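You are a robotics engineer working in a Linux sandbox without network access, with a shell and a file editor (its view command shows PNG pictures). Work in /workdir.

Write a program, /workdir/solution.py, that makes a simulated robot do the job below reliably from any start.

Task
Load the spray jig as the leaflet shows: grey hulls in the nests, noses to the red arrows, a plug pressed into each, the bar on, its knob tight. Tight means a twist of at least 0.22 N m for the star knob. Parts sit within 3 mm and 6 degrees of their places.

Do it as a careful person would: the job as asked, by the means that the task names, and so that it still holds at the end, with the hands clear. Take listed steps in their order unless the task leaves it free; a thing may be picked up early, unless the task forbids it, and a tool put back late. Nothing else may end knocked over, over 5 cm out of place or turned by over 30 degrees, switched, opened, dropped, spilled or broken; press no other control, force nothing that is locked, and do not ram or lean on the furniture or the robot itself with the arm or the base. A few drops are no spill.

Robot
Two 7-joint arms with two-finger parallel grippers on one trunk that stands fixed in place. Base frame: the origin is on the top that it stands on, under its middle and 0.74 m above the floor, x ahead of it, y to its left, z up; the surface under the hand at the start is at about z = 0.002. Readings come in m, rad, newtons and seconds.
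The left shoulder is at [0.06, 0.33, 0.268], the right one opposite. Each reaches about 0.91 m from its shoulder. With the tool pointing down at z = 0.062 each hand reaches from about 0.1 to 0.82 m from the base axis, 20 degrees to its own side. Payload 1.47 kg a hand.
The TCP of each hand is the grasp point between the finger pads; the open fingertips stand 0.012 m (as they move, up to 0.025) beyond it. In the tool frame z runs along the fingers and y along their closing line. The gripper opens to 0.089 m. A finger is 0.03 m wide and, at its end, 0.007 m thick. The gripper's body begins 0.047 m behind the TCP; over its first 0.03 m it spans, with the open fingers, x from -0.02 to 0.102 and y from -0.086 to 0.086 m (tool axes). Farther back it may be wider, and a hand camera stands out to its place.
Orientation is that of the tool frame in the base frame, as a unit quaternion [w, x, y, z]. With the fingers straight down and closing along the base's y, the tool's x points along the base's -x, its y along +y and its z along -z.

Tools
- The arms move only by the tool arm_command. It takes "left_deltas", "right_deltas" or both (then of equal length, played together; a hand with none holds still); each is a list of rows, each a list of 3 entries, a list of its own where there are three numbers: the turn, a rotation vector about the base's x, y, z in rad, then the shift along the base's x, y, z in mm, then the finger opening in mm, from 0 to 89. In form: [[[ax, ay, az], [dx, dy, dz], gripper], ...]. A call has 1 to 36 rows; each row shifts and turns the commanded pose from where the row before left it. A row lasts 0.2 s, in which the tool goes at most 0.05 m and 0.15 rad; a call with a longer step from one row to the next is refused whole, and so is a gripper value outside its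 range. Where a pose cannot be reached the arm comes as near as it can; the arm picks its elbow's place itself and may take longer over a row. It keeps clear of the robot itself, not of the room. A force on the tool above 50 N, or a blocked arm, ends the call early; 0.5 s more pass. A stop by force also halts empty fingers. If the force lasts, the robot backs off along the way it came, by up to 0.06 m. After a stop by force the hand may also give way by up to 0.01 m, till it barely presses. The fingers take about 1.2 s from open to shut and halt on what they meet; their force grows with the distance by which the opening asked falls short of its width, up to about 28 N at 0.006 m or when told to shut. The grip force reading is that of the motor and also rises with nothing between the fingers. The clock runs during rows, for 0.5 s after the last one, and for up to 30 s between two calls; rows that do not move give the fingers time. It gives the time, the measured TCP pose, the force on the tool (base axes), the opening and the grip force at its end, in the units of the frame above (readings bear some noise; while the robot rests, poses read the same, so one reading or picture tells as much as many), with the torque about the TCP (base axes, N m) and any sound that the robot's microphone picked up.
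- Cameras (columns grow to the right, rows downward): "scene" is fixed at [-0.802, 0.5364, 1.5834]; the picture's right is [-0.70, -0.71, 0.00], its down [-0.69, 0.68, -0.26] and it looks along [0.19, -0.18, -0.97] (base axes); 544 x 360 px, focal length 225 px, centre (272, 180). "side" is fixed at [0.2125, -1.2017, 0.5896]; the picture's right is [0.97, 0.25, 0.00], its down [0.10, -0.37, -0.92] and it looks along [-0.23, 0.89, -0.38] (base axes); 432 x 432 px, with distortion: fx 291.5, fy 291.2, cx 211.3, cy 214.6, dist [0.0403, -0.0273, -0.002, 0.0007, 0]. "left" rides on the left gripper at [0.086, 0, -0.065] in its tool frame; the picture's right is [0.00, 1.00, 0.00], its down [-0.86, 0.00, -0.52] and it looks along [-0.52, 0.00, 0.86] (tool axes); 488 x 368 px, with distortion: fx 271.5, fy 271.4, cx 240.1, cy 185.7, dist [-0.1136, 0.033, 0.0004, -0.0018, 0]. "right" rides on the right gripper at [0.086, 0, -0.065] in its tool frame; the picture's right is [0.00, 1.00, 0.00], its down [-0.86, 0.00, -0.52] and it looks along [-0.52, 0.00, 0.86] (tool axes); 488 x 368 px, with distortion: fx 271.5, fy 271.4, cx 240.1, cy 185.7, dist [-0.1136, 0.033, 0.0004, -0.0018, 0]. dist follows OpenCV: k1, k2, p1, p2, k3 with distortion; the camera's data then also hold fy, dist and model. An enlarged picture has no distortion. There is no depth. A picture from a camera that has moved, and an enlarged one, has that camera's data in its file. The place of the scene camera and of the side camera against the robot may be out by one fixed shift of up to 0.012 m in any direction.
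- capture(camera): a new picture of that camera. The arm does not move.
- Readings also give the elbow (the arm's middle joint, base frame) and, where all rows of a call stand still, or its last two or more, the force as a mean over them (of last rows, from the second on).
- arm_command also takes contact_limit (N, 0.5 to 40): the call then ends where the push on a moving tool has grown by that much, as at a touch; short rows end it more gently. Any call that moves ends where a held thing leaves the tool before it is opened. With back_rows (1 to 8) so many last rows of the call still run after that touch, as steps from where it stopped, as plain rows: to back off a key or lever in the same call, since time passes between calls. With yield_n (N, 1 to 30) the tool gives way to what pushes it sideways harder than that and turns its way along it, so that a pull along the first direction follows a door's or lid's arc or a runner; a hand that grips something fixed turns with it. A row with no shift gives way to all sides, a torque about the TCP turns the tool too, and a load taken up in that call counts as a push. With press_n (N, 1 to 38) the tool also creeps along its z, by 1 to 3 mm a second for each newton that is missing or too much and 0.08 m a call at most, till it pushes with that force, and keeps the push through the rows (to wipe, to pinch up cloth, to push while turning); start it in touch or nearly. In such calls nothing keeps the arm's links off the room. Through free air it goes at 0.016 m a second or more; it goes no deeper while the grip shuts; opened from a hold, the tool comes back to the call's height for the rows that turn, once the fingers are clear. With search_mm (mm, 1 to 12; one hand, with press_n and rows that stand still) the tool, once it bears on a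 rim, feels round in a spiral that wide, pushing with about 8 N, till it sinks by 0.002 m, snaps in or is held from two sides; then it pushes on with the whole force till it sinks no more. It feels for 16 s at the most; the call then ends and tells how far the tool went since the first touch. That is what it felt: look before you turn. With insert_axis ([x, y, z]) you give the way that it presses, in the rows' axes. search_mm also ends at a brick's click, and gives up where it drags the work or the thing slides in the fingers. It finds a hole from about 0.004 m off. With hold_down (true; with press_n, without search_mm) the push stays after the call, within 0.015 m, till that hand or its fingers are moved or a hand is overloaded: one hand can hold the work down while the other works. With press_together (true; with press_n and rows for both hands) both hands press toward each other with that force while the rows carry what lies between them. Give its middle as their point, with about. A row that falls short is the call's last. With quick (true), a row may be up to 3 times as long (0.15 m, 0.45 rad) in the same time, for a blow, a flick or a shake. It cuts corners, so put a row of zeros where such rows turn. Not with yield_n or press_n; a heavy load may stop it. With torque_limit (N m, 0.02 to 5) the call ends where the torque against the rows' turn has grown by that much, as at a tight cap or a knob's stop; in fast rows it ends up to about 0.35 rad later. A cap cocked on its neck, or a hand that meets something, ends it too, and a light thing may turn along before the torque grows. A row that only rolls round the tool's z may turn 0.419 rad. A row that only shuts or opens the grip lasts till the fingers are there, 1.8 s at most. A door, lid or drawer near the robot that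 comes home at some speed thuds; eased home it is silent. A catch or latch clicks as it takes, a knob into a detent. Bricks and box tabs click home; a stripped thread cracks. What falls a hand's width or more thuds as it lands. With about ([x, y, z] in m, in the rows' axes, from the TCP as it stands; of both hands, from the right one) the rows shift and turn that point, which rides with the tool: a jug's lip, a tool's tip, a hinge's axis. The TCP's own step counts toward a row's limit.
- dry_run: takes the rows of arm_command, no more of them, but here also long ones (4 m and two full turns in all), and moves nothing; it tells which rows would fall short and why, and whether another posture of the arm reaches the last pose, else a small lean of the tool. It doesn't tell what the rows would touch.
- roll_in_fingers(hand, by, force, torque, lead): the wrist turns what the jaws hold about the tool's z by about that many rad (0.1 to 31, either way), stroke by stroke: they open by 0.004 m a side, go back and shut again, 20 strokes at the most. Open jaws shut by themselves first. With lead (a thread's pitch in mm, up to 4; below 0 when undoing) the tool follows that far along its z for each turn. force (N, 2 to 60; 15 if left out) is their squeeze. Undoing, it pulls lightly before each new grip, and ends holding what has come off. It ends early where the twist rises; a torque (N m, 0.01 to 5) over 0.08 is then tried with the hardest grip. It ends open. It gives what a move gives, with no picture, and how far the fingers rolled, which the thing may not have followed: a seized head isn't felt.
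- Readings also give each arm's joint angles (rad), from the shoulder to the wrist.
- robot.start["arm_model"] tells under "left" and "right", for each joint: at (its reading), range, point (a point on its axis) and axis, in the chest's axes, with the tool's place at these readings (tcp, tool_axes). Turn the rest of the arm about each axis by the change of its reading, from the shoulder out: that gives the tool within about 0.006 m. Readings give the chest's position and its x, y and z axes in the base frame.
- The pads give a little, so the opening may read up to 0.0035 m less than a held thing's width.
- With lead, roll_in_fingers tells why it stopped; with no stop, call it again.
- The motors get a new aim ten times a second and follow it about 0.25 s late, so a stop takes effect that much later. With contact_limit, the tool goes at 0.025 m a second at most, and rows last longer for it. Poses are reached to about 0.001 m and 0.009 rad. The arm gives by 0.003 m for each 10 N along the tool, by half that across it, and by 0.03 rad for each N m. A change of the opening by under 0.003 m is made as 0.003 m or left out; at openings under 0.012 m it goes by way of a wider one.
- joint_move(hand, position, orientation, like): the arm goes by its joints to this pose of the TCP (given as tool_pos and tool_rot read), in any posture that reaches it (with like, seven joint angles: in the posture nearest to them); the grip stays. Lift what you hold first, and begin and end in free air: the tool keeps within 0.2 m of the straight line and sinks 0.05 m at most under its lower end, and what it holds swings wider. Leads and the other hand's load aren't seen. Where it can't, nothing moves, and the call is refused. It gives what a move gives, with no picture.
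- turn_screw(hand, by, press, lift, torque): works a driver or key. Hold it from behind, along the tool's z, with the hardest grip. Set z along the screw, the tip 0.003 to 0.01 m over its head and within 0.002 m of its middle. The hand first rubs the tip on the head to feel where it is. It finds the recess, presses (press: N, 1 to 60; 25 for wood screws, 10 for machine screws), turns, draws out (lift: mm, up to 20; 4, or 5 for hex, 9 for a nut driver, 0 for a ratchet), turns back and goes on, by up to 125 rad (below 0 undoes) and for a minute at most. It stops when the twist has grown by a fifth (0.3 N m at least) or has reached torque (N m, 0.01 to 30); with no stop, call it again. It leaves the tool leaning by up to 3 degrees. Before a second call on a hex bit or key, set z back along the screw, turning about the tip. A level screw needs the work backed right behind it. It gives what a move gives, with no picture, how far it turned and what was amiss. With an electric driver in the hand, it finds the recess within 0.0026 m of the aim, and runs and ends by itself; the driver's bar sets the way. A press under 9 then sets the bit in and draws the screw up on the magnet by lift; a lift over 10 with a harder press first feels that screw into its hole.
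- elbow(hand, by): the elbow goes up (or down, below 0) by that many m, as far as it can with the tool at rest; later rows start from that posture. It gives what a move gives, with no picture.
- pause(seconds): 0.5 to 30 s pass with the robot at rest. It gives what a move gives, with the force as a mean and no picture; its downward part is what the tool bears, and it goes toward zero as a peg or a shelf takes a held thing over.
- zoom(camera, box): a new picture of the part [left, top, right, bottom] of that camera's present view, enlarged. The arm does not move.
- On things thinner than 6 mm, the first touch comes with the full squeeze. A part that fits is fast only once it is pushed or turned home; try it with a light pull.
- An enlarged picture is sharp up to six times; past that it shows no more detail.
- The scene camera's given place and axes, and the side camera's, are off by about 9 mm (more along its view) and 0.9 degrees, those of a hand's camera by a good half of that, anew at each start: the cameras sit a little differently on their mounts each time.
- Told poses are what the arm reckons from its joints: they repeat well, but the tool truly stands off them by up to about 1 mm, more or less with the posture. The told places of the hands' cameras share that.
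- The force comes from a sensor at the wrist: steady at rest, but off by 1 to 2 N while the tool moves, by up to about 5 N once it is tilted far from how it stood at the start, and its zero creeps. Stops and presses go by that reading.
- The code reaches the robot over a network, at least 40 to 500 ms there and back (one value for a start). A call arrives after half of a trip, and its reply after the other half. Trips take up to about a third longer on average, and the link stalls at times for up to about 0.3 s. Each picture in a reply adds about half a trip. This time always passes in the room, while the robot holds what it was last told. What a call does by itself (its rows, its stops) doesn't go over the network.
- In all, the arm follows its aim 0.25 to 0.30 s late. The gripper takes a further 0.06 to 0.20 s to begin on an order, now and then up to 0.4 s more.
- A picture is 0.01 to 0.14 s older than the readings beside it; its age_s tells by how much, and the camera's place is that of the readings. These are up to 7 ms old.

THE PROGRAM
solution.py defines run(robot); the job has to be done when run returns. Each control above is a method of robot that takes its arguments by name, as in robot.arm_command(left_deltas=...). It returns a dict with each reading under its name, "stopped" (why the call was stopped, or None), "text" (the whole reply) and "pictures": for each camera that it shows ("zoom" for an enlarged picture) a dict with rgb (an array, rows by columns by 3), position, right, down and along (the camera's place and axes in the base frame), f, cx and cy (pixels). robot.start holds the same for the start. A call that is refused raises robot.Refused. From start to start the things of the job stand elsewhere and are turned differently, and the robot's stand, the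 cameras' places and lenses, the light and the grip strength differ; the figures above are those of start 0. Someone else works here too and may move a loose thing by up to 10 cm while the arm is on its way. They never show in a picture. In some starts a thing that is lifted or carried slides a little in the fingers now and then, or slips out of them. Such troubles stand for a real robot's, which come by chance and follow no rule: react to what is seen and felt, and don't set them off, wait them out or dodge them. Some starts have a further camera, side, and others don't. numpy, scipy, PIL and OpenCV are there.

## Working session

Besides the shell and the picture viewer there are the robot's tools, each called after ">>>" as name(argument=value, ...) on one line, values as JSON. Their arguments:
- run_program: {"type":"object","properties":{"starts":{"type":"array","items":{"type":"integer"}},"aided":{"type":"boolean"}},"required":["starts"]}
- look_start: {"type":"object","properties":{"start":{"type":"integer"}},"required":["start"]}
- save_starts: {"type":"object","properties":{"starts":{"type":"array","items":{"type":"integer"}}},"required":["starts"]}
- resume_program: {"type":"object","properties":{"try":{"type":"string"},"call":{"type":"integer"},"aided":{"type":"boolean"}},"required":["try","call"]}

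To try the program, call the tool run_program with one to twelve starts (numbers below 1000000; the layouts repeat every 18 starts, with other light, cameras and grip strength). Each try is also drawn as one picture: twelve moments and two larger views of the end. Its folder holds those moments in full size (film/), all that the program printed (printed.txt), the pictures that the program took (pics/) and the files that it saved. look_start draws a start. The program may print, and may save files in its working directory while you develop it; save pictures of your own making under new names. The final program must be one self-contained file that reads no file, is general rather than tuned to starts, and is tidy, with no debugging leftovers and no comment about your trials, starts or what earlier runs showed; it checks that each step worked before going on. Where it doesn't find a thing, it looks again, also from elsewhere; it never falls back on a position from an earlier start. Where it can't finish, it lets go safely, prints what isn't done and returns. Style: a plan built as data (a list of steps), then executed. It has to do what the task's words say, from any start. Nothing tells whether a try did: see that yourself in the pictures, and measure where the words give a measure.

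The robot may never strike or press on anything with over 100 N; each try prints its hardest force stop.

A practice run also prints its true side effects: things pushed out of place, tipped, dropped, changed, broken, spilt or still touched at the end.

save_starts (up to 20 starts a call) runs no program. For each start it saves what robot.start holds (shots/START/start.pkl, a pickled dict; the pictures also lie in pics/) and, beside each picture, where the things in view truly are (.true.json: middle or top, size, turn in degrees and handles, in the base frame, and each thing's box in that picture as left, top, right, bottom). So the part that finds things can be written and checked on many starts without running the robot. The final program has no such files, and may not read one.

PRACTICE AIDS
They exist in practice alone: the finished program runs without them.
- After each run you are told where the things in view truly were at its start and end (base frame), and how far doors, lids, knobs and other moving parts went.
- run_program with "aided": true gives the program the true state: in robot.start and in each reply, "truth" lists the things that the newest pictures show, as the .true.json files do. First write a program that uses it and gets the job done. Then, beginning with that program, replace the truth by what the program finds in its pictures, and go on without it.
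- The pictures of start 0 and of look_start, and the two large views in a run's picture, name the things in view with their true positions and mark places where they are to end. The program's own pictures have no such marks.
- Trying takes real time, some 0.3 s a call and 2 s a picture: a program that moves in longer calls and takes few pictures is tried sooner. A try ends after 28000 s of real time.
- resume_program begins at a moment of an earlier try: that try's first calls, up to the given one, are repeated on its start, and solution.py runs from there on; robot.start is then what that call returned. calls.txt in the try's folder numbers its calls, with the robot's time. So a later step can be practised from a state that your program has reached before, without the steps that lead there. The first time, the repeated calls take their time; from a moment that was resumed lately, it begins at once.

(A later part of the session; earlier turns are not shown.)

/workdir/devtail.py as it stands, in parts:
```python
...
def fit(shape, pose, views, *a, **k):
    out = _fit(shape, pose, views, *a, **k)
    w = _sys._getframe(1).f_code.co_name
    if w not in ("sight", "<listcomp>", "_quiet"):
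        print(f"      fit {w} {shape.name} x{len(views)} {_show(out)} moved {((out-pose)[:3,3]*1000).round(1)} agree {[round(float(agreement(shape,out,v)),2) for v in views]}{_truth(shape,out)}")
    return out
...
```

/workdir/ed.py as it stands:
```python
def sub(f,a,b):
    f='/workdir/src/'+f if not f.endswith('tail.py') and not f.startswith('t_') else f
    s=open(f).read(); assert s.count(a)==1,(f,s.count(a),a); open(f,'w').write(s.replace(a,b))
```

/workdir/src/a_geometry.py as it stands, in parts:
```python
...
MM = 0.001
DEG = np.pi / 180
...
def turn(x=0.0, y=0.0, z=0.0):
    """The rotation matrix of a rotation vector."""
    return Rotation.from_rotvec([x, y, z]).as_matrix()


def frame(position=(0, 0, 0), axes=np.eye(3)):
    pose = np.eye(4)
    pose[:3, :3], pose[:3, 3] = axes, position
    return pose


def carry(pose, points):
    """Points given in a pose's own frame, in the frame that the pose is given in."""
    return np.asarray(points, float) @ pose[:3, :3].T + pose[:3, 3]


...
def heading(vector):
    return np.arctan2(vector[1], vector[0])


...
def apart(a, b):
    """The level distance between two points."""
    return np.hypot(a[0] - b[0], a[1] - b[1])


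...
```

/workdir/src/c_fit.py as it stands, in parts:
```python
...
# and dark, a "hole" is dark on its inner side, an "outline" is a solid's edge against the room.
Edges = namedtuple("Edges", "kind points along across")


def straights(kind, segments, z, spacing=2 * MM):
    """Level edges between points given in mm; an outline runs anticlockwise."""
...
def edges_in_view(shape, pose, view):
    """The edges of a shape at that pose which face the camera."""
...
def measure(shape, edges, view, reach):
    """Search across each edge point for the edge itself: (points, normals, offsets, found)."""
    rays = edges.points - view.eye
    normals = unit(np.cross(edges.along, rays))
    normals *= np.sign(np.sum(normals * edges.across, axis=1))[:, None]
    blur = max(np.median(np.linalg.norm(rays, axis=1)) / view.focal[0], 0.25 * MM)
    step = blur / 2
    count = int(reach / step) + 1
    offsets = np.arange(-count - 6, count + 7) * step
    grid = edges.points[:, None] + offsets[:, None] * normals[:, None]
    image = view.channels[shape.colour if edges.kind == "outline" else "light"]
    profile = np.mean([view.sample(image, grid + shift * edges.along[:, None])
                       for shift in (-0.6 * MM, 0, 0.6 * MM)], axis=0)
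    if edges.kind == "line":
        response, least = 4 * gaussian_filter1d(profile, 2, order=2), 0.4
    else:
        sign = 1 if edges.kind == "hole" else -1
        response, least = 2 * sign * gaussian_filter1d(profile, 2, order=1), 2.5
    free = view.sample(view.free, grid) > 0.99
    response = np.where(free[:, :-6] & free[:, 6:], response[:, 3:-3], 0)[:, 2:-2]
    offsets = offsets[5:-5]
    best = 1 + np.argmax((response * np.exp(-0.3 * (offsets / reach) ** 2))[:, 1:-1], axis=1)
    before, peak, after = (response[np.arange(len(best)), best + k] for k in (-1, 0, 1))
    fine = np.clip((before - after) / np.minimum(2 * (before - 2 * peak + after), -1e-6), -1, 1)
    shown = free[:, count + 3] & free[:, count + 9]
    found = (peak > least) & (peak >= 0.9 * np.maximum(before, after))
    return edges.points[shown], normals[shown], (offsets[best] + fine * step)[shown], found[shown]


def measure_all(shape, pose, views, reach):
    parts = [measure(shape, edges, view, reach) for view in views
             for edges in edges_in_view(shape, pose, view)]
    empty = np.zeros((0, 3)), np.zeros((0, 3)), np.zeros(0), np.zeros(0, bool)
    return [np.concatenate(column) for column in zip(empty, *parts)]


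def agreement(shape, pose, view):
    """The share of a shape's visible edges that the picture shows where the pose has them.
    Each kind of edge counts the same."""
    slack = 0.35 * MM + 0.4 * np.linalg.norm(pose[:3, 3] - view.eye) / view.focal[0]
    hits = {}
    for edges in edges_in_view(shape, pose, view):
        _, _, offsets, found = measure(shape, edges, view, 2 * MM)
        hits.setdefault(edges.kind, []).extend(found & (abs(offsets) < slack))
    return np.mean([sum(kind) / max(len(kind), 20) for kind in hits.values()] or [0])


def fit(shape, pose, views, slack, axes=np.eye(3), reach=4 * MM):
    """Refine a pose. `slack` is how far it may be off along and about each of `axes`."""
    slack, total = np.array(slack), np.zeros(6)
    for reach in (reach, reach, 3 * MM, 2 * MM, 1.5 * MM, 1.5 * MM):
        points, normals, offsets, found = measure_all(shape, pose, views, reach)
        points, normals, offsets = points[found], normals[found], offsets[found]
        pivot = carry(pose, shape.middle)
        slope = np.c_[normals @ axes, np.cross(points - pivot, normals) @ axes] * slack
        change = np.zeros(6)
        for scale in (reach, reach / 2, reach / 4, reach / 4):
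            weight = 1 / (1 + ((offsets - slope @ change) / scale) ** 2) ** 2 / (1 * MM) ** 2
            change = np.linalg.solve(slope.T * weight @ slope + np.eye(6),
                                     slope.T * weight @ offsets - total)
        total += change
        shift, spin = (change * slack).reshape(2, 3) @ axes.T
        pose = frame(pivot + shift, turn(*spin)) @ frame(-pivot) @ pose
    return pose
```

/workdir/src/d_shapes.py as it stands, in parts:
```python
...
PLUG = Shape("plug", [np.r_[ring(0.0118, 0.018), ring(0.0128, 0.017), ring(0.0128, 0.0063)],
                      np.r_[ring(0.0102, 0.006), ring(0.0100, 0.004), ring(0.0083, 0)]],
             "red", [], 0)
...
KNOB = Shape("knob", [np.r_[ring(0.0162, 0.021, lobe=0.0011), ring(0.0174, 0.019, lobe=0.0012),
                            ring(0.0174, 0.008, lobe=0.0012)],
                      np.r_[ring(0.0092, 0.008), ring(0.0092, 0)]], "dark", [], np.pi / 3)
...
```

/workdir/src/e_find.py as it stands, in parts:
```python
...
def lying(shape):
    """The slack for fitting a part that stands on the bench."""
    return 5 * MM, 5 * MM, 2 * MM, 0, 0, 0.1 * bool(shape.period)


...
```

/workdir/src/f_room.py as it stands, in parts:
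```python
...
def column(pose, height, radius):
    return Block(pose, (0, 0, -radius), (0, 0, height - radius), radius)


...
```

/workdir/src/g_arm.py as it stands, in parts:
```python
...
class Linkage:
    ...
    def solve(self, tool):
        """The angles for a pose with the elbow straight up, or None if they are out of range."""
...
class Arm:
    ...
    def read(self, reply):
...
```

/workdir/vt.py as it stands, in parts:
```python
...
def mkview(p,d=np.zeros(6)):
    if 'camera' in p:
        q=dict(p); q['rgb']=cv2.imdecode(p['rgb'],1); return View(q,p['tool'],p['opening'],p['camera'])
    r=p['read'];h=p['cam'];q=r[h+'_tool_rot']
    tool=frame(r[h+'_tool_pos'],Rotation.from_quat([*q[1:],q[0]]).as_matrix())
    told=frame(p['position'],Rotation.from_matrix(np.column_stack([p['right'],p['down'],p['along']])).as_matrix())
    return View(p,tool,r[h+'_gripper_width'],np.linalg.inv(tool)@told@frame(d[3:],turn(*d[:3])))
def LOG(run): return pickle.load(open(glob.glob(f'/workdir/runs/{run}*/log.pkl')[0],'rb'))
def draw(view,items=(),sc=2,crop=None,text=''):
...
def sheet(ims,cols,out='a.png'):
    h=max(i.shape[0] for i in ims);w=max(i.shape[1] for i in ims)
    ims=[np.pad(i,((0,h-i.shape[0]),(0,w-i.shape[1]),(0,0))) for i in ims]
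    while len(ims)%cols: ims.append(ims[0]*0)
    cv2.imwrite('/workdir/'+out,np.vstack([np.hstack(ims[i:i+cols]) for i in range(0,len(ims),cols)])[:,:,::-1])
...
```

View /workdir/runs/023_start18/film.png

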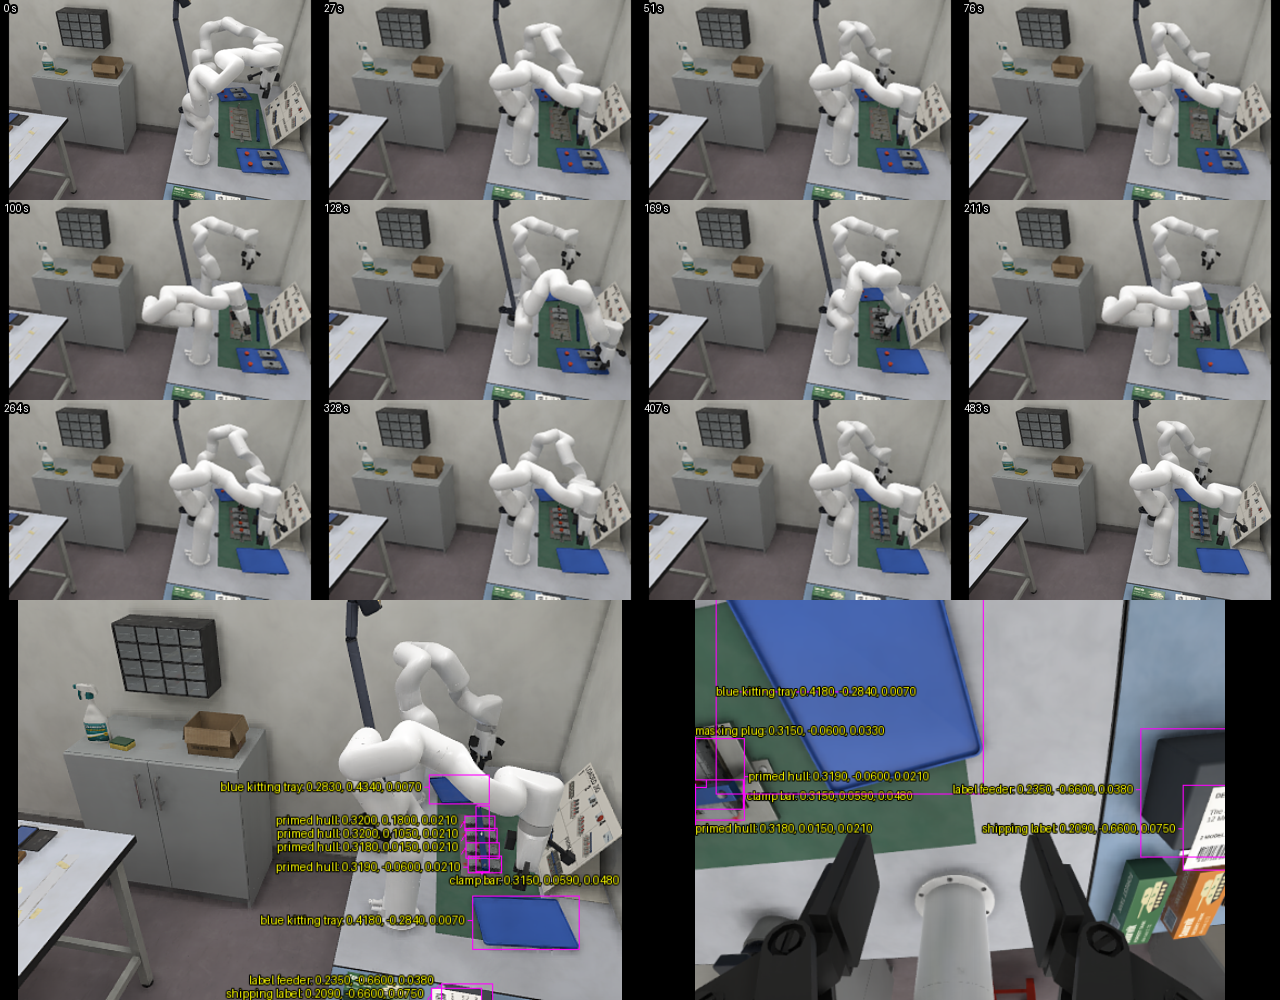

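```bash
cd /workdir; cat vt.py; n=$(grep -n "slipped" runs/023_start18/printed.txt | head -1 | cut -d: -f1); ./L 023_start18 $((n-14)) $((n+22))
```

```text
import pickle,glob
for f in sorted(glob.glob('/workdir/src/[a-z]_*.py')): exec(compile(open(f).read(),f,'exec'))
np.set_printoptions(precision=4,suppress=True,linewidth=170)
def mkview(p,d=np.zeros(6)):
    if 'camera' in p:
        q=dict(p); q['rgb']=cv2.imdecode(p['rgb'],1); return View(q,p['tool'],p['opening'],p['camera'])
    r=p['read'];h=p['cam'];q=r[h+'_tool_rot']
    tool=frame(r[h+'_tool_pos'],Rotation.from_quat([*q[1:],q[0]]).as_matrix())
    told=frame(p['position'],Rotation.from_matrix(np.column_stack([p['right'],p['down'],p['along']])).as_matrix())
    return View(p,tool,r[h+'_gripper_width'],np.linalg.inv(tool)@told@frame(d[3:],turn(*d[:3])))
def LOG(run): return pickle.load(open(glob.glob(f'/workdir/runs/{run}*/log.pkl')[0],'rb'))
def draw(view,items=(),sc=2,crop=None,text=''):
    im=cv2.resize(view.rgb,None,fx=sc,fy=sc,interpolation=cv2.INTER_CUBIC).clip(0,255).astype(np.uint8)
    cs,_=cv2.findContours(cv2.resize(view.free,None,fx=sc,fy=sc).astype(np.uint8),cv2.RETR_LIST,cv2.CHAIN_APPROX_SIMPLE); cv2.drawContours(im,cs,-1,(0,160,160),1)
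    for shape,pose in items:
        P,N,o,f=measure_all(shape,pose,[view],2*MM)
        for uv,oo,ff in zip(view.project(P),o,f):
            c=(0,255,0) if ff and abs(oo)<0.6*MM else (255,0,255)
            cv2.circle(im,tuple(((uv+.5)*sc-.5).round().astype(int)),1,c,-1)
    if crop is not None:
        c=(view.project(np.array(crop[0]))*sc).astype(int); w=crop[1]
        im=cv2.getRectSubPix(im,(w,w),(float(c[0]),float(c[1])))
    cv2.putText(im,text,(3,14),0,0.45,(255,255,0),1)
    return im
def sheet(ims,cols,out='a.png'):
    h=max(i.shape[0] for i in ims);w=max(i.shape[1] for i in ims)
    ims=[np.pad(i,((0,h-i.shape[0]),(0,w-i.shape[1]),(0,0))) for i in ims]
    while len(ims)%cols: ims.append(ims[0]*0)
    cv2.imwrite('/workdir/'+out,np.vstack([np.hstack(ims[i:i+cols]) for i in range(0,len(ims),cols)])[:,:,::-1])
def show(pose): 
    return f"{(pose[:3,3]*1000).round(1)} yaw {np.degrees(heading(pose[:3,0])):.1f} up {np.degrees(pose[:2,2]).round(1)}"
 fit track hull x1 [465.5 -317.9 5.8] yaw -173.5 moved [0.2 0. 0.3] agree [0.99] | true [0.468, -0.318, 0.017] yaw -84.0 tilt 0 err [0.4 0.4 -0.5]
 fit track hull x1 [465.5 -317.9 5.8] yaw -173.5 moved [0.2 0. 0.3] agree [0.99] | true [0.468, -0.318, 0.017] yaw -84.0 tilt 0 err [0.4 0.4 -0.5]
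 #74 104s r follow<pick<load<nest_hull [490.3 -315.4 56.9] [-173.6 0.1 -0.2] F[0.0, -0.1, 0.0] w65.9 
 #75 pic31 r look<pick<load<nest_hull 
 fit track hull x1 [465.4 -318.2 5.2] yaw -173.6 moved [-0.1 -0.3 -0.5] agree [0.98] | true [0.468, -0.318, 0.017] yaw -84.0 tilt 0 err [0.4 0.1 -1. ]
 fit track hull x2 [465.2 -318.1 5.1] yaw -173.5 moved [-0.3 -0.2 -0.7] agree [1.0, 0.98] | true [0.468, -0.318, 0.017] yaw -84.0 tilt 0 err [0.1 0.2 -1.2]
 #76 107s r feel<pick<load<nest_hull [489.7 -314.9 34.7] [-173.6 0.1 0.3] F[-0.1, -0.2, 0.1] w65.9 
 #77 pic32 r look<pick<load<nest_hull 
 fit track hull x1 [465.3 -318.0 5.0] yaw -173.6 moved [0.1 0.1 -0. ] agree [0.97] | true [0.468, -0.318, 0.017] yaw -84.0 tilt 0 err [0.3 0.3 -1.2]
 fit track hull x3 [465.1 -318.1 4.9] yaw -173.6 moved [-0.1 0. -0.1] agree [1.0, 0.98, 0.97] | true [0.468, -0.318, 0.017] yaw -84.0 tilt 0 err [0.1 0.3 -1.3]
 #78 109s r set_fingers<pick<load<nest_hull [489.8 -315. 34.9] [-173.6 0.1 0.3] F[0.0, -0.1, 0.2] w49.6 
 #79 pic33 r look<pick<load<nest_hull HELD hull [-22. 0.4 17.9] tilt 0
 fit see_grip hull x1 [465.2 -318.1 5.1] yaw -173.5 up(-0.0,0.3,1.00) moved [0.1 -0.2 0.1] agree [0.97] | true [0.468, -0.318, 0.017] yaw -84.0 tilt 0 err [0.2 0.3 -1.2]
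 #80 111s r follow<pick<load<nest_hull [490. -315. 108.7] [-173.6 -0.1 0.3] F[0.3, 0.0, -0.2] w11.1 stopped in row 6 (right hand): the held thing left the tool; the commanded pose is now the measured one 
hull in nest 3: the hull slipped out of the fingers
 #81 113s r set_fingers<release<recover [490. -315. 108.5] [-173.6 -0.1 0.3] F[-0.1, -0.5, 0.2] w22.1 
 #82 114s r follow<release<recover [490. -315. 108.5] [-173.6 -0.1 0.3] F[0.2, -0.1, 0.2] w22.1 
 #83 115s r follow<recover [490. -315. 108.5] [-173.6 -0.1 0.3] F[-0.1, -0.1, 0.1] w22.1 
 #84 117s r swing<travel<look_at<overlook [441.3 -314.1 246.2] [-177.8 23.1 0.3] F[0.4, 0.0, 0.0] w22.1 
 #85 pic34 r look<look_at<overlook<search 
 sight hull [491.9 -315.5 3.8] yaw -171.5 agree 0.92 | true [0.495, -0.315, 0.017] yaw -82.0 tilt 0 err [-0.2 -0.1 -2.4]
 sight hull [460.1 -235.4 4.2] yaw 10.7 agree 0.96 | true [0.456, -0.237, 0.017] yaw 100.0 tilt 0 err [1.2 1.1 -2.1]
 sight plug [346.6 -335.5 3.1] yaw 0.0 agree 0.69 | true [0.349, -0.335, 0.015] yaw -82.0 tilt 0 err [-2.4 -0.5 -2.9]
 #86 119s r set_fingers<pick<load<nest_hull [441.5 -314. 246.3] [-177.7 23. 0.2] F[0.2, 0.1, -0.1] w65.5 
 #87 121s r swing<travel<pick<load [517. -311.6 97.5] [-171.2 -0.1 0.2] F[0.0, -0.1, 0.1] w65.5 
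 #88 pic35 r look<pick<load<nest_hull 
 fit pick hull x1 [492.6 -315.5 5.2] yaw -171.4 moved [0.7 0. 1.4] agree [0.99] | true [0.495, -0.315, 0.017] yaw -82.0 tilt 0 err [0.6 -0. -1.1]
 fit track hull x1 [492.8 -315.5 5.5] yaw -171.4 moved [0.2 0. 0.3] agree [0.99] | true [0.495, -0.315, 0.017] yaw -82.0 tilt 0 err [0.7 -0. -0.8]
 fit track hull x1 [492.8 -315.5 5.5] yaw -171.4 moved [0.2 0. 0.3] agree [0.99] | true [0.495, -0.315, 0.017] yaw -82.0 tilt 0 err [0.7 -0. -0.8]
 #89 123s r follow<pick<load<nest_hull [517.2 -312. 56.5] [-171.3 -0. 0.2] F[-0.2, -0.1, 0.2] w65.5 
 #90 pic36 r look<pick<load<nest_hull 
 fit track hull x1 [492.7 -315.8 5.1] yaw -171.4 moved [-0.1 -0.4 -0.4] agree [0.97] | true [0.495, -0.315, 0.017] yaw -82.0 tilt 0 err [0.7 -0.4 -1.1]
 fit track hull x2 [492.6 -315.7 5.1] yaw -171.3 moved [-0.2 -0.2 -0.4] agree [0.99, 0.97] | true [0.495, -0.315, 0.017] yaw -82.0 tilt 0 err [0.6 -0.2 -1.2]
 #91 125s r feel<pick<load<nest_hull [516.9 -312. 34.7] [-171.3 0. -0.3] F[0.1, -0.3, 0.3] w65.5 
 #92 pic37 r look<pick<load<nest_hull 
 fit track hull x1 [492.6 -315.9 4.8] yaw -171.5 moved [0. -0.2 -0.3] agree [0.98] | true [0.495, -0.315, 0.017] yaw -82.0 tilt 0 err [0.6 -0.4 -1.4]
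 fit track hull x3 [492.5 -315.8 4.8] yaw -171.4 moved [-0.1 -0.1 -0.3] agree [0.98, 0.97, 0.98] | true [0.495, -0.315, 0.017] yaw -82.0 tilt 0 err [0.4 -0.3 -1.5]
```

```bash
cd /workdir; cat > t1.py <<'E'
exec(open('vt.py').read())
L=LOG('023_start18')
ims=[]
for i in (108,109,110,111,112,113):
    p=L[i]; v=mkview(p)
    t=[x for x in p['truth'] if x['name'].endswith('knob')][0]
    pose=frame(np.array(t['centre'])-(0,0,0.0105),turn(z=30*DEG))
    pose=fit(KNOB,pose,[v],lying(KNOB))
    ims.append(draw(v,[(KNOB,pose)],sc=3,crop=(t['centre'],420),text=f"{i} {agreement(KNOB,pose,v):.2f}"))
sheet(ims,3)
E
python3 t1.py
```

```text
(no output)
```

View /workdir/a.png

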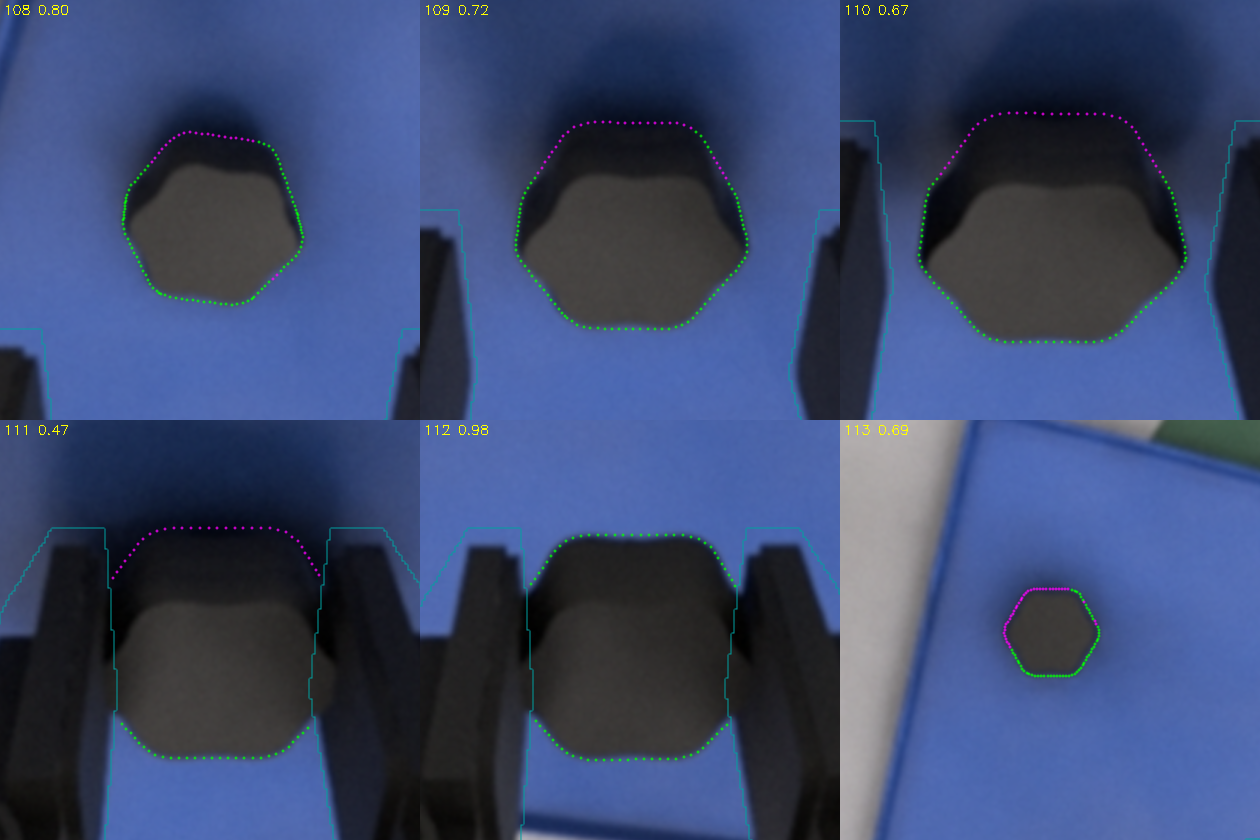

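```bash
cd /workdir; W=175 ./L 023_start18 1 470 | grep -E "see_grip|SLID|HELD|inspect|TOUCH|done|slipped" | sed -E 's/pic([0-9]+) . look<[a-z_<]*/p\1/; s/fit see_grip//; s/true \[[^]]*\]//' | cut -c1-150 | head -150
```

```text
done: jig located with the right camera
done: jig located with the left camera
 #36 p15 HELD hull [-21.5 0. 18.5] tilt 0
  hull x1 [308.5 484.4 5.2] yaw -160.1 up(0.6,0.2,1.00) moved [-0.5 -0.2 -0.2] agree [0.98] |  yaw -70.0 tilt 0 err [-1.6 -0.5 -1.1]
 #38 p16 HELD hull [-21.2 -0.4 18.7] tilt 0
  hull x1 [308.2 483.9 78.3] yaw -160.1 up(0.7,0.2,1.00) moved [-0.6 -0.2 -0.2] agree [0.98] |  yaw -70.0 tilt 0 err [-1.8 -1.1 -1. ]
 #40 p17 HELD hull [-21.4 -0.1 19.2] tilt 0
  hull x1 [313.2 106.0 78.0] yaw 180.0 up(0.7,-0.2,1.00) moved [-0.4 0. -0.1] agree [0.98] |  yaw -90.0 tilt 0 err [-1.7 -0. -0.3]
 #42 66s l feel<touch_down<insert<load [339.6 106.6 39.9] [-179.9 -0. 0.2] F[-0.1, 0.2, 0.5] w49.6 TOUCH 
 #43 p18 HELD hull [-20.6 0.5 18.9] tilt 0
  hull x1 [313.4 106.5 9.6] yaw -180.0 up(0.7,0.2,1.00) moved [-0.5 0. -0.1] agree [0.97] |  yaw -90.0 tilt 0 err [-2.5 0.5 -0.7]
 #46 p19 
 fit inspect hull x1 [314.0 106.5 9.4] yaw 179.7 moved [-0. 0.2 0. ] agree [1.0] |  yaw -90.0 tilt 0 err [-2. 0.4 -0.8]
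done: hull in nest 2
 #57 p24 HELD hull [-20.6 -0.3 18.8] tilt 0
  hull x1 [290.0 404.5 6.0] yaw -164.8 up(2.5,0.5,1.00) moved [-1. -0.2 0.4] agree [0.92] |  yaw -75.0 tilt 0 err [-1.6 -0.6 -0.4]
 #59 p25 HELD hull [-20.4 -0.5 19.1] tilt 0
  hull x1 [290.0 405.2 78.2] yaw -164.8 up(2.3,0.5,1.00) moved [-1. -0.2 0.3] agree [0.92] |  yaw -75.0 tilt 0 err [-1.7 -0.9 -0.2]
 #61 p26 HELD hull [-20.3 -0.2 18.5] tilt 0
  hull x1 [314.1 179.9 78.3] yaw 179.6 up(0.7,-0.0,1.00) moved [-0.4 0.1 -0. ] agree [0.99] |  yaw -90.0 tilt 0 err [-1.7 -0.1 -1. ]
 SLID [313.6 179.9 78.7] yaw 179.5 up(2.7,-0.1,1.00) [314.1 179.9 78.3] yaw 179.6 up(0.7,-0.0,1.00)
 #63 90s l feel<touch_down<insert<load [339. 180.1 40.3] [179.8 -1.8 0. ] F[0.1, -0.2, 0.0] w49.6 TOUCH 
 #64 p27 HELD hull [-20.4 0.2 19. ] tilt 2
  hull x1 [312.8 180.3 10.9] yaw 179.7 up(2.3,-0.0,1.00) moved [-1. 0.1 0.4] agree [0.98] |  yaw -90.0 tilt 2 err [-1.7 0.3 -0.5]
 #67 p28 
 fit inspect hull x1 [313.8 180.3 9.4] yaw 179.8 moved [-0.3 0. 0. ] agree [1.0] |  yaw -90.0 tilt 0 err [-1.2 0.3 -0.8]
done: hull in nest 1
 #79 p33 HELD hull [-22. 0.4 17.9] tilt 0
  hull x1 [465.2 -318.1 5.1] yaw -173.5 up(-0.0,0.3,1.00) moved [0.1 -0.2 0.1] agree [0.97] |  yaw -84.0 tilt 0 err [0.2 0.3 -1.2]
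hull in nest 3: the hull slipped out of the fingers
 #94 p38 HELD hull [-22.1 -0.2 17.9] tilt 0
  hull x1 [492.2 -315.7 4.7] yaw -171.3 up(0.2,-0.3,1.00) moved [-0.2 -0.1 -0.1] agree [0.98] |  yaw -81.0 tilt 0 err [0.2 -0.3 -1.6]
 #96 p39 HELD hull [-21.9 -0.2 18.5] tilt 0
  hull x1 [492.1 -315.7 78.3] yaw -171.3 up(0.1,-0.3,1.00) moved [-0.1 -0.1 -0.1] agree [0.97] |  yaw -81.0 tilt 0 err [0.1 -0.3 -0.9]
 #101 p40 HELD hull [-21.4 1. 18.6] tilt 0
  hull x1 [314.6 14.9 77.5] yaw -179.8 up(-0.2,0.0,1.00) moved [-0. -0.1 -0.1] agree [0.99] |  yaw -90.0 tilt 0 err [-0.4 1. -0.8]
 #103 141s r feel<touch_down<insert<load [339.4 15.2 39.5] [-179.8 -0. 0.1] F[-0.4, -0.3, 0.7] w49.6 TOUCH 
 #104 p41 HELD hull [-21.4 1.1 18.5] tilt 0
  hull x1 [314.6 15.0 9.4] yaw -179.7 up(0.1,0.1,1.00) moved [0. -0.1 0. ] agree [0.98] |  yaw -90.0 tilt 0 err [-0.4 1. -0.8]
 #107 p42 
 fit inspect hull x1 [314.5 15.4 9.1] yaw -179.6 moved [-0.2 0.3 0. ] agree [1.0] |  yaw -90.0 tilt 0 err [-0.5 1.4 -1.1]
done: hull in nest 3
 #118 p47 HELD hull [19.5 -0.5 25.1] tilt 0
  hull x1 [461.1 -235.7 5.1] yaw 10.4 up(0.3,0.2,1.00) moved [-0.1 -0.1 -0.1] agree [0.97] |  yaw 100.0 tilt 0 err [2.2 -0.2 -1.1]
 #120 p48 HELD hull [19.1 0.3 25.2] tilt 0
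  hull x1 [461.4 -235.8 77.4] yaw 10.4 up(0.2,0.2,1.00) moved [0. -0.1 -0. ] agree [0.96] |  yaw 100.0 tilt 0 err [2.5 0.7 -0.9]
 #122 p49 HELD hull [20.6 -1. 25.1] tilt 0
  hull x1 [315.3 -58.8 78.0] yaw -179.9 up(-1.2,-0.1,1.00) moved [0.4 0.1 -0. ] agree [0.95] |  yaw -90.0 tilt 0 err [-0.9 1.1 -1.2]
 #124 169s r feel<touch_down<insert<load [344.3 -59.1 41.8] [0.5 12. 0.2] F[-0.2, -0.3, 0.4] w50.0 TOUCH 
 #125 p50 HELD hull [20.4 -0.8 25.6] tilt 0
  hull x1 [315.2 -59.1 9.5] yaw -179.6 up(-0.7,-0.2,1.00) moved [0.3 0.1 0. ] agree [0.95] |  yaw -90.0 tilt 0 err [-1. 0.9 -0.7]
 #128 p51 
 fit inspect hull x1 [315.3 -58.9 9.1] yaw -179.5 moved [0.4 0.1 0. ] agree [0.98] |  yaw -90.0 tilt 0 err [-0.7 1.1 -1.1]
done: hull in nest 4
 #139 p56 HELD plug [-0.2 -0.3 23.9] tilt 0
  plug x1 [337.1 -254.9 3.8] yaw 28.6 up(3.2,1.9,1.00) moved [-1.2 -0.7 -1.1] agree [0.96] |  yaw -82.0 tilt 0 err [-0.4 -0.6 -2.2]
 #141 p57 HELD plug [-0.2 0. 23.9] tilt 1
  plug x1 [336.7 -254.8 76.6] yaw 28.6 up(2.0,1.8,1.00) moved [-1.4 -0.8 -1.4] agree [0.96] |  yaw -82.0 tilt 1 err [-1. -0.6 -2.4]
 #143 p58 HELD plug [-0.6 -0.2 24.1] tilt 0
  plug x1 [313.8 14.2 76.8] yaw 60.2 up(0.7,1.2,1.00) moved [-0.6 -1.1 -1.3] agree [0.98] |  yaw -50.0 tilt 0 err [-0.1 -0.6 -2.2]
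 #145 194s r feel<touch_down<insert<load [313.9 14.8 58.4] [-118.4 0.6 0.2] F[0.1, -0.1, 0.7] w26.0 TOUCH 
 #146 p59 HELD plug [-0. -0.1 24.4] tilt 1
  plug x1 [314.3 15.1 24.7] yaw 60.2 up(-0.3,-0.1,1.00) moved [0.2 0.2 0.3] agree [0.91] |  yaw -50.0 tilt 1 err [0.2 0.1 -0.3]
 #152 206s r feel<press_plug [314.6 15.5 66.5] [-126.3 0. 0. ] F[0.0, -0.1, 0.1] w0.0 TOUCH {'heard': 'snap'}
 #155 p60 
 fit inspect plug x1 [313.9 15.0 23.3] yaw -179.8 moved [-0.6 -0. 0. ] agree [0.96] |  yaw -50.0 tilt 0 err [-0.1 -0. -0.7]
done: plug in hull 3
 #166 p65 HELD plug [-1. -0.4 25.1] tilt 0
  plug x1 [348.2 -335.4 3.9] yaw 0.0 up(2.9,0.1,1.00) moved [-2.2 -0. -1.9] agree [0.93] |  yaw -82.0 tilt 0 err [-0.3 -0.4 -2.1]
 #168 p66 HELD plug [-0.3 -0.1 25.9] tilt 0
  plug x1 [348.3 -335.1 76.5] yaw 0.0 up(2.5,0.1,1.00) moved [-2.4 -0.1 -2. ] agree [0.98] |  yaw -82.0 tilt 0 err [-1.3 -0.1 -1.5]
 #170 p67 HELD plug [-0.8 0.5 24.9] tilt 0
  plug x1 [313.8 -61.0 75.1] yaw 60.2 up(0.7,1.3,1.00) moved [-1.4 -2.3 -2.4] agree [0.98] |  yaw -22.0 tilt 0 err [-1.1 -0.8 -2.9]
 #172 230s r feel<touch_down<insert<load [315.3 -59.3 59.7] [-119.9 0. 0.2] F[0.1, -0.3, 0.8] w25.6 TOUCH 
 #173 p68 HELD plug [-0.8 0. 25.7] tilt 0
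  plug x1 [315.2 -59.6 24.5] yaw 60.1 up(-0.3,-0.4,1.00) moved [-0.4 -0.7 -0.8] agree [0.95] |  yaw -22.0 tilt 0 err [0.1 0.3 -0.5]
 #179 241s r feel<press_plug [315.7 -58.6 66.3] [-133.1 -0. 0.1] F[-0.5, -0.9, 1.2] w0.0 TOUCH {'heard': 'snap'}
 #182 p69 
 fit inspect plug x1 [315.4 -59.1 23.3] yaw -179.8 moved [0. -0.2 0. ] agree [0.94] |  yaw -22.0 tilt 0 err [0.4 0.9 -0.7]
done: plug in hull 4
 #194 p74 HELD plug [13.1 -0.5 26.7] tilt 0
  plug x1 [222.8 371.7 5.2] yaw 0.4 up(1.0,-0.0,1.00) moved [-0.6 0.1 -0.5] agree [0.83] |  yaw -72.0 tilt 0 err [-1. -0.3 -0.8]
 #196 p75 HELD plug [12.9 -0.9 26.6] tilt 0
  plug x1 [221.4 371.1 76.0] yaw 0.4 up(0.1,-0.0,1.00) moved [-2.2 -0.1 -1.4] agree [0.75] |  yaw -72.0 tilt 0 err [-2.6 -0.9 -2. ]
 SLID [223.0 371.3 77.0] yaw 0.4 up(1.0,-0.0,1.00) [221.4 371.1 76.0] yaw 0.4 up(0.1,-0.0,1.00)
 #198 p76 HELD plug [13. 0.1 27.1] tilt 1
  plug x1 [313.8 106.4 77.6] yaw -30.0 up(1.9,-1.1,1.00) moved [-0.3 0.4 -0.5] agree [0.87] |  yaw -103.0 tilt 1 err [-1.9 1.3 -1.5]
 #200 268s l feel<touch_down<insert<load [314.8 106.1 64.3] [150.1 -23. 0.1] F[0.1, -0.4, 0.8] w26.0 TOUCH 
 #201 p77 HELD plug [13.3 0.3 27.3] tilt 1
  plug x1 [314.2 106.4 24.6] yaw -30.0 up(0.7,-0.3,1.00) moved [0.2 0.1 0.3] agree [0.71] |  yaw -103.0 tilt 1 err [-1.7 1.3 -0.4]
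 #207 279s l feel<press_plug [314. 106.3 66.1] [138.5 0.2 -0.1] F[-0.6, 0.2, 1.4] w0.0 TOUCH {'heard': 'snap'}
 #210 p78 
 fit inspect plug x1 [315.3 106.2 23.6] yaw 179.9 moved [1.3 -0.1 0. ] agree [0.99] |  yaw -103.0 tilt 0 err [-0.7 1.2 -0.4]
done: plug in hull 2
 #223 p84 HELD plug [13.3 -0. 25.8] tilt 0
  plug x1 [197.6 449.4 5.2] yaw 28.6 up(1.4,0.7,1.00) moved [-0.4 -0. -0.2] agree [0.81] |  yaw -72.0 tilt 0 err [-1.2 -0.5 -0.8]
 #225 p85 HELD plug [12.3 -0.1 26.2] tilt 0
  plug x1 [196.6 448.1 77.5] yaw 28.6 up(0.6,0.2,1.00) moved [-1.3 -0.8 -0.9] agree [0.79] |  yaw -72.0 tilt 0 err [-1.3 -0.9 -1.5]
 #227 p86 HELD plug [13.5 -0.4 26.3] tilt 0
  plug x1 [313.2 180.6 77.4] yaw -30.1 up(0.6,-0.3,1.00) moved [-0.6 0.4 -0.7] agree [0.82] |  yaw -131.0 tilt 0 err [-1.7 0.6 -0.6]
 #229 306s l feel<touch_down<insert<load [312.7 180.9 63.6] [151.3 -21.9 0.1] F[0.1, -0.3, 0.3] w25.6 TOUCH 
 #230 p87 HELD plug [13.3 -0.4 26.6] tilt 0
  plug x1 [313.5 180.4 24.9] yaw -30.1 up(-0.8,0.4,1.00) moved [-0.5 0.3 -0.2] agree [0.7] |  yaw -131.0 tilt 0 err [-1.6 0.5 -0.1]
 #236 317s l feel<press_plug [314.2 179.6 66.2] [149.4 -0.1 -0.1] F[0.3, -0.4, 0.5] w0.0 TOUCH {'heard': 'snap'}
 #239 p88 
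 fit inspect plug x1 [314.7 180.2 23.6] yaw 179.9 moved [0.9 -0. 0. ] agree [0.93] |  yaw -131.0 tilt 0 err [-1.3 0.2 -0.4]
done: plug in hull 1
 #250 p93 HELD bar [0.5 -0.2 21.3] tilt 0
  bar x1 [438.0 66.5 0.5] yaw -95.6 up(-0.0,-0.4,1.00) moved [0. 0.7 -0.5] agree [0.93] |  yaw -96.0 tilt 0 err [-0. 1.5 -1.5]
 #252 p94 HELD bar [-0.3 -1. 21.4] tilt 0
  bar x1 [438.0 67.2 77.0] yaw -95.5 up(-0.0,-0.1,1.00) moved [0. 1. -1.1] agree [0.93] |  yaw -96.0 tilt 0 err [-1. 1.2 -2. ]
 #254 p95 HELD bar [1. -0.5 21.1] tilt 0
  bar x1 [314.5 61.5 76.6] yaw -90.4 up(-0.1,-0.1,1.00) moved [-0.1 1.2 -1.2] agree [0.93] |  yaw -90.0 tilt 0 err [-0.5 2.5 -2.4]
 #256 342s l feel<touch_down<insert<load [313.9 60.1 70.1] [90.2 0.2 0. ] F[0.0, -0.1, -2.3] w19.9 TOUCH 
 #257 p96 HELD bar [1. -1.1 21.1] tilt 0
  bar x1 [313.9 60.6 41.0] yaw -89.9 up(-0.1,-0.5,1.00) moved [-0. 0.3 -0.8] agree [0.78] |  yaw -90.0 tilt 0 err [-1.1 1.6 -2. ]
 #260 p97 
 fit inspect bar x1 [314.3 58.0 42.4] yaw -89.9 moved [0.3 -2.3 0. ] agree [0.68] |  yaw -90.0 tilt 0 err [-0.7 -1. 0.4]
done: bar on its posts
 #271 p102 HELD knob [1.9 -0.4 19.7] tilt 0
  knob x1 [156.6 -113.2 -1.5] yaw 86.9 up(-0.4,2.2,1.00) moved [-0.8 0.2 -0.2] agree [0.63] |  yaw 157.0 tilt 0 err [-1.5 2.2 -2. ]
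 #273 p103 HELD knob [1.7 -0.1 19.9] tilt 0
  knob x1 [157.3 -111.7 76.3] yaw 87.0 up(-0.2,0.9,1.00) moved [-0.5 2. -1.6] agree [0.59] |  yaw 157.0 tilt 0 err [-0.7 3.5 -3.2]
 #275 p104 HELD knob [2.4 0.3 19.7] tilt 0
  knob x1 [312.3 63.1 76.2] yaw 120.2 up(-0.2,0.2,1.00) moved [-1.5 1.3 -1.5] agree [0.59] |  yaw -170.0 tilt 0 err [-2.7 3.1 -3.3]
 #277 369s l feel<touch_down<insert<load [313.9 60.8 92.6] [130.2 -0.1 0.2] F[-0.3, 0.2, 0.2] w31.9 TOUCH 
 #278 p105 HELD knob [1.3 -0.4 20.6] tilt 0
```

```bash
cd /workdir; python3 - <<'E'
from ed import sub
sub('c_fit.py','''    """Search across each edge point for the edge itself: (points, normals, offsets, found)."""''','''    """Search across each edge point for the edge itself."""''')
sub('c_fit.py','''    return edges.points[shown], normals[shown], (offsets[best] + fine * step)[shown], found[shown]


def measure_all(shape, pose, views, reach):
    parts = [measure(shape, edges, view, reach) for view in views
             for edges in edges_in_view(shape, pose, view)]
    empty = np.zeros((0, 3)), np.zeros((0, 3)), np.zeros(0), np.zeros(0, bool)
    return [np.concatenate(column) for column in zip(empty, *parts)]
''','''    swell = np.full(len(best), blur * (edges.kind == "outline"))
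    columns = edges.points, normals, offsets[best] + fine * step, swell, found
    return Measured(*(column[shown] for column in columns))


def measure_all(shape, pose, views, reach):
    parts = [measure(shape, edges, view, reach) for view in views
             for edges in edges_in_view(shape, pose, view)]
    empty = np.zeros((0, 3)), np.zeros((0, 3)), np.zeros(0), np.zeros(0), np.zeros(0, bool)
    return Measured(*(np.concatenate(column) for column in zip(empty, *parts)))
''')
sub('c_fit.py','''Edges = namedtuple("Edges", "kind points along across")
''','''Edges = namedtuple("Edges", "kind points along across")
# How far along its normal each edge point was found, and by how much blur may swell it.
Measured = namedtuple("Measured", "points normals offsets swell found")
''')
sub('c_fit.py','''        _, _, offsets, found = measure(shape, edges, view, 2 * MM)
        hits.setdefault(edges.kind, []).extend(found & (abs(offsets) < slack))''','''        seen = measure(shape, edges, view, 2 * MM)
        hits.setdefault(edges.kind, []).extend(seen.found & (abs(seen.offsets) < slack))''')
sub('c_fit.py','''    slack, total = np.array(slack), np.zeros(6)
    for reach in (reach, reach, 3 * MM, 2 * MM, 1.5 * MM, 1.5 * MM):
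        points, normals, offsets, found = measure_all(shape, pose, views, reach)
        points, normals, offsets = points[found], normals[found], offsets[found]
        pivot = carry(pose, shape.middle)
        slope = np.c_[normals @ axes, np.cross(points - pivot, normals) @ axes] * slack
        change = np.zeros(6)
        for scale in (reach, reach / 2, reach / 4, reach / 4):
            weight = 1 / (1 + ((offsets - slope @ change) / scale) ** 2) ** 2 / (1 * MM) ** 2
            change = np.linalg.solve(slope.T * weight @ slope + np.eye(6),
                                     slope.T * weight @ offsets - total)
        total += change
        shift, spin = (change * slack).reshape(2, 3) @ axes.T
''','''    slack, total = np.array(slack), np.zeros(6)
    for reach in (reach, reach, 3 * MM, 2 * MM, 1.5 * MM, 1.5 * MM):
        seen = measure_all(shape, pose, views, reach)
        points, normals, offsets, swell, _ = (column[seen.found] for column in seen)
        pivot = carry(pose, shape.middle)
        slope = np.c_[normals @ axes, np.cross(points - pivot, normals) @ axes] * slack
        slope, change = np.c_[slope, swell], np.zeros(7)
        for scale in (reach, reach / 2, reach / 4, reach / 4):
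            weight = 1 / (1 + ((offsets - slope @ change) / scale) ** 2) ** 2 / (1 * MM) ** 2
            change = np.linalg.solve(slope.T * weight @ slope + np.eye(7),
                                     slope.T * weight @ offsets - np.r_[total, 0])
        total += change[:6]
        shift, spin = (change[:6] * slack).reshape(2, 3) @ axes.T
''')
E
sed -i 's/P,N,o,f=measure_all/P,N,o,_,f=measure_all/' vt.py
cat > t2.py <<'E'
exec(open('vt.py').read())
import sys
for run in sys.argv[1:]:
  L=LOG(run)
  for i,p in enumerate(L):
    if not p.get('truth') or not (('pick' in p['tag'] and 'search' not in p['tag']) or p['held']): continue
    v=mkview(p)
    for shape in (PLUG,KNOB):
        c=[x for x in p['truth'] if x['name'].endswith(shape.name) and np.linalg.norm(np.array(x['centre'])-p['tool'][:3,3])<0.11 and apart(x['centre'],p['tool'][:3,3])<0.02]
        if not c or shape.name not in p['tag'] and p['held']!=shape.name: continue
        t=c[0]
        yaw=heading(p['tool'][:3,0])
        pose=frame(np.array(t['centre'])-shape.middle-(0,0,0.0008),turn(z=yaw))
        f=fit(shape,pose,[v],(5*MM,5*MM,0,0,0,0.1*bool(shape.period)))
        m=measure_all(shape,f,[v],1.5*MM)
        print(run,i,shape.name,p['held'],f"d {np.linalg.norm(v.eye-f[:3,3])*1000:.0f} off {np.median(m.offsets[m.found])*1000:.2f} px {np.median((m.offsets/m.swell)[m.found]):.2f} agree {agreement(shape,f,v):.2f}",((f-pose)[:3,3]*1000).round(1))
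E
python3 t2.py 023_start18 | head -60
```

```text
023_start18 53 plug None d 182 off 0.06 px 0.10 agree 1.00 [-0.   0.2  0. ]
023_start18 54 plug None d 146 off 0.01 px 0.01 agree 1.00 [0.4 0.3 0. ]
023_start18 55 plug None d 129 off -0.01 px -0.02 agree 0.94 [0.5 0.1 0. ]
023_start18 56 plug plug d 129 off -0.10 px -0.22 agree 0.95 [0.6 0.  0. ]
023_start18 57 plug plug d 129 off -0.16 px -0.37 agree 0.95 [0.3 0.1 0. ]
023_start18 58 plug plug d 130 off -0.19 px -0.42 agree 0.95 [0.5 0.4 0. ]
023_start18 59 plug plug d 130 off 0.06 px 0.14 agree 0.89 [ 0.  -0.3  0. ]
023_start18 62 plug None d 183 off 0.10 px 0.15 agree 1.00 [ 1.3 -0.1  0. ]
023_start18 63 plug None d 146 off 0.07 px 0.15 agree 1.00 [0.8 0.  0. ]
023_start18 64 plug None d 130 off 0.01 px 0.02 agree 1.00 [ 1.  -0.3  0. ]
023_start18 65 plug plug d 131 off -0.14 px -0.31 agree 0.95 [ 0.8 -0.4  0. ]
023_start18 66 plug plug d 132 off -0.03 px -0.07 agree 0.95 [-0.7 -0.2  0. ]
023_start18 67 plug plug d 130 off -0.28 px -0.63 agree 0.88 [-0.1  0.8  0. ]
023_start18 68 plug plug d 131 off 0.02 px 0.05 agree 0.93 [0.  0.1 0. ]
023_start18 71 plug None d 165 off 0.10 px 0.18 agree 1.00 [-1.  -0.7  0. ]
023_start18 72 plug None d 135 off 0.17 px 0.36 agree 1.00 [-1.2 -0.6  0. ]
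023_start18 73 plug None d 123 off 0.09 px 0.21 agree 1.00 [-1.3 -0.6  0. ]
023_start18 74 plug plug d 123 off 0.03 px 0.08 agree 0.93 [-1.2 -0.4  0. ]
023_start18 75 plug plug d 123 off -0.25 px -0.57 agree 0.67 [-0.6 -0.9  0. ]
023_start18 76 plug plug d 124 off -0.04 px -0.10 agree 0.88 [-1.   0.8  0. ]
023_start18 77 plug plug d 125 off 0.14 px 0.33 agree 0.71 [-2.3  1.6  0. ]
023_start18 81 plug None d 164 off 0.07 px 0.13 agree 1.00 [-0.7 -1.1  0. ]
023_start18 82 plug None d 134 off 0.07 px 0.15 agree 1.00 [-0.9 -1.   0. ]
023_start18 83 plug None d 123 off 0.09 px 0.20 agree 0.99 [-1.1 -0.9  0. ]
023_start18 84 plug plug d 123 off 0.02 px 0.06 agree 0.88 [-1.3 -0.6  0. ]
023_start18 85 plug plug d 123 off -0.18 px -0.43 agree 0.76 [-0.4 -0.2  0. ]
023_start18 86 plug plug d 124 off 0.02 px 0.05 agree 0.88 [-2.   0.7  0. ]
023_start18 87 plug plug d 125 off 0.05 px 0.12 agree 0.69 [-2.7  1.   0. ]
023_start18 99 knob None d 187 off -0.33 px -0.50 agree 0.76 [-0.1  0.6  0. ]
023_start18 100 knob None d 150 off -0.32 px -0.62 agree 0.77 [-0.1  0.8 -0. ]
023_start18 101 knob None d 128 off -0.22 px -0.52 agree 0.74 [-0.1  1.   0. ]
023_start18 102 knob knob d 128 off -0.36 px -0.83 agree 0.61 [-0.5  1.   0. ]
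023_start18 103 knob knob d 129 off -0.39 px -0.89 agree 0.71 [-0.3  1.1  0. ]
023_start18 104 knob knob d 128 off -0.31 px -0.72 agree 0.73 [-0.8  1.3  0. ]
023_start18 105 knob knob d 130 off -0.21 px -0.48 agree 0.59 [-1.6  1.1  0. ]
023_start18 106 knob knob d 130 off -0.27 px -0.62 agree 0.79 [-1.4 -1.2  0. ]
023_start18 108 knob None d 183 off -0.10 px -0.17 agree 0.79 [-0.5 -0.6  0. ]
023_start18 109 knob None d 146 off -0.05 px -0.10 agree 0.72 [-1.5 -0.7 -0. ]
023_start18 110 knob None d 130 off -0.03 px -0.07 agree 0.68 [-1.4 -0.9  0. ]
023_start18 111 knob knob d 131 off 0.03 px 0.07 agree 0.48 [-0.4 -1.  -0. ]
023_start18 112 knob knob d 131 off -0.30 px -0.68 agree 0.76 [-1.1 -0.8  0. ]
023_start18 114 knob None d 183 off -0.02 px -0.04 agree 0.78 [-0.8 -0.8  0. ]
023_start18 115 knob None d 146 off -0.06 px -0.11 agree 0.72 [-1.3 -1.1 -0. ]
023_start18 116 knob None d 130 off -0.02 px -0.04 agree 0.69 [-1.2 -1.2  0. ]
023_start18 117 knob knob d 130 off 0.05 px 0.11 agree 0.48 [-1.3 -0.9  0. ]
023_start18 118 knob knob d 130 off -0.37 px -0.84 agree 0.70 [-0.6 -1.2  0. ]
023_start18 120 knob None d 184 off 0.02 px 0.03 agree 0.78 [-0.9 -0.4 -0. ]
023_start18 121 knob None d 146 off -0.01 px -0.02 agree 0.73 [-0.7 -0.9 -0. ]
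023_start18 122 knob None d 130 off 0.03 px 0.08 agree 0.68 [-0.9 -1.   0. ]
023_start18 123 knob knob d 130 off 0.05 px 0.12 agree 0.48 [-0.9 -0.7  0. ]
023_start18 124 knob knob d 130 off -0.24 px -0.54 agree 0.83 [-1.4 -1.4  0. ]
023_start18 126 knob None d 183 off -0.10 px -0.16 agree 0.80 [-0.5 -1.  -0. ]
023_start18 127 knob None d 146 off -0.09 px -0.18 agree 0.69 [-0.4 -1.   0. ]
023_start18 128 knob None d 130 off -0.03 px -0.07 agree 0.68 [-0.6 -1.1  0. ]
023_start18 129 knob knob d 129 off 0.03 px 0.08 agree 0.48 [-0.5 -0.8  0. ]
023_start18 130 knob knob d 129 off -0.28 px -0.64 agree 0.79 [-0.9 -0.9  0. ]
```

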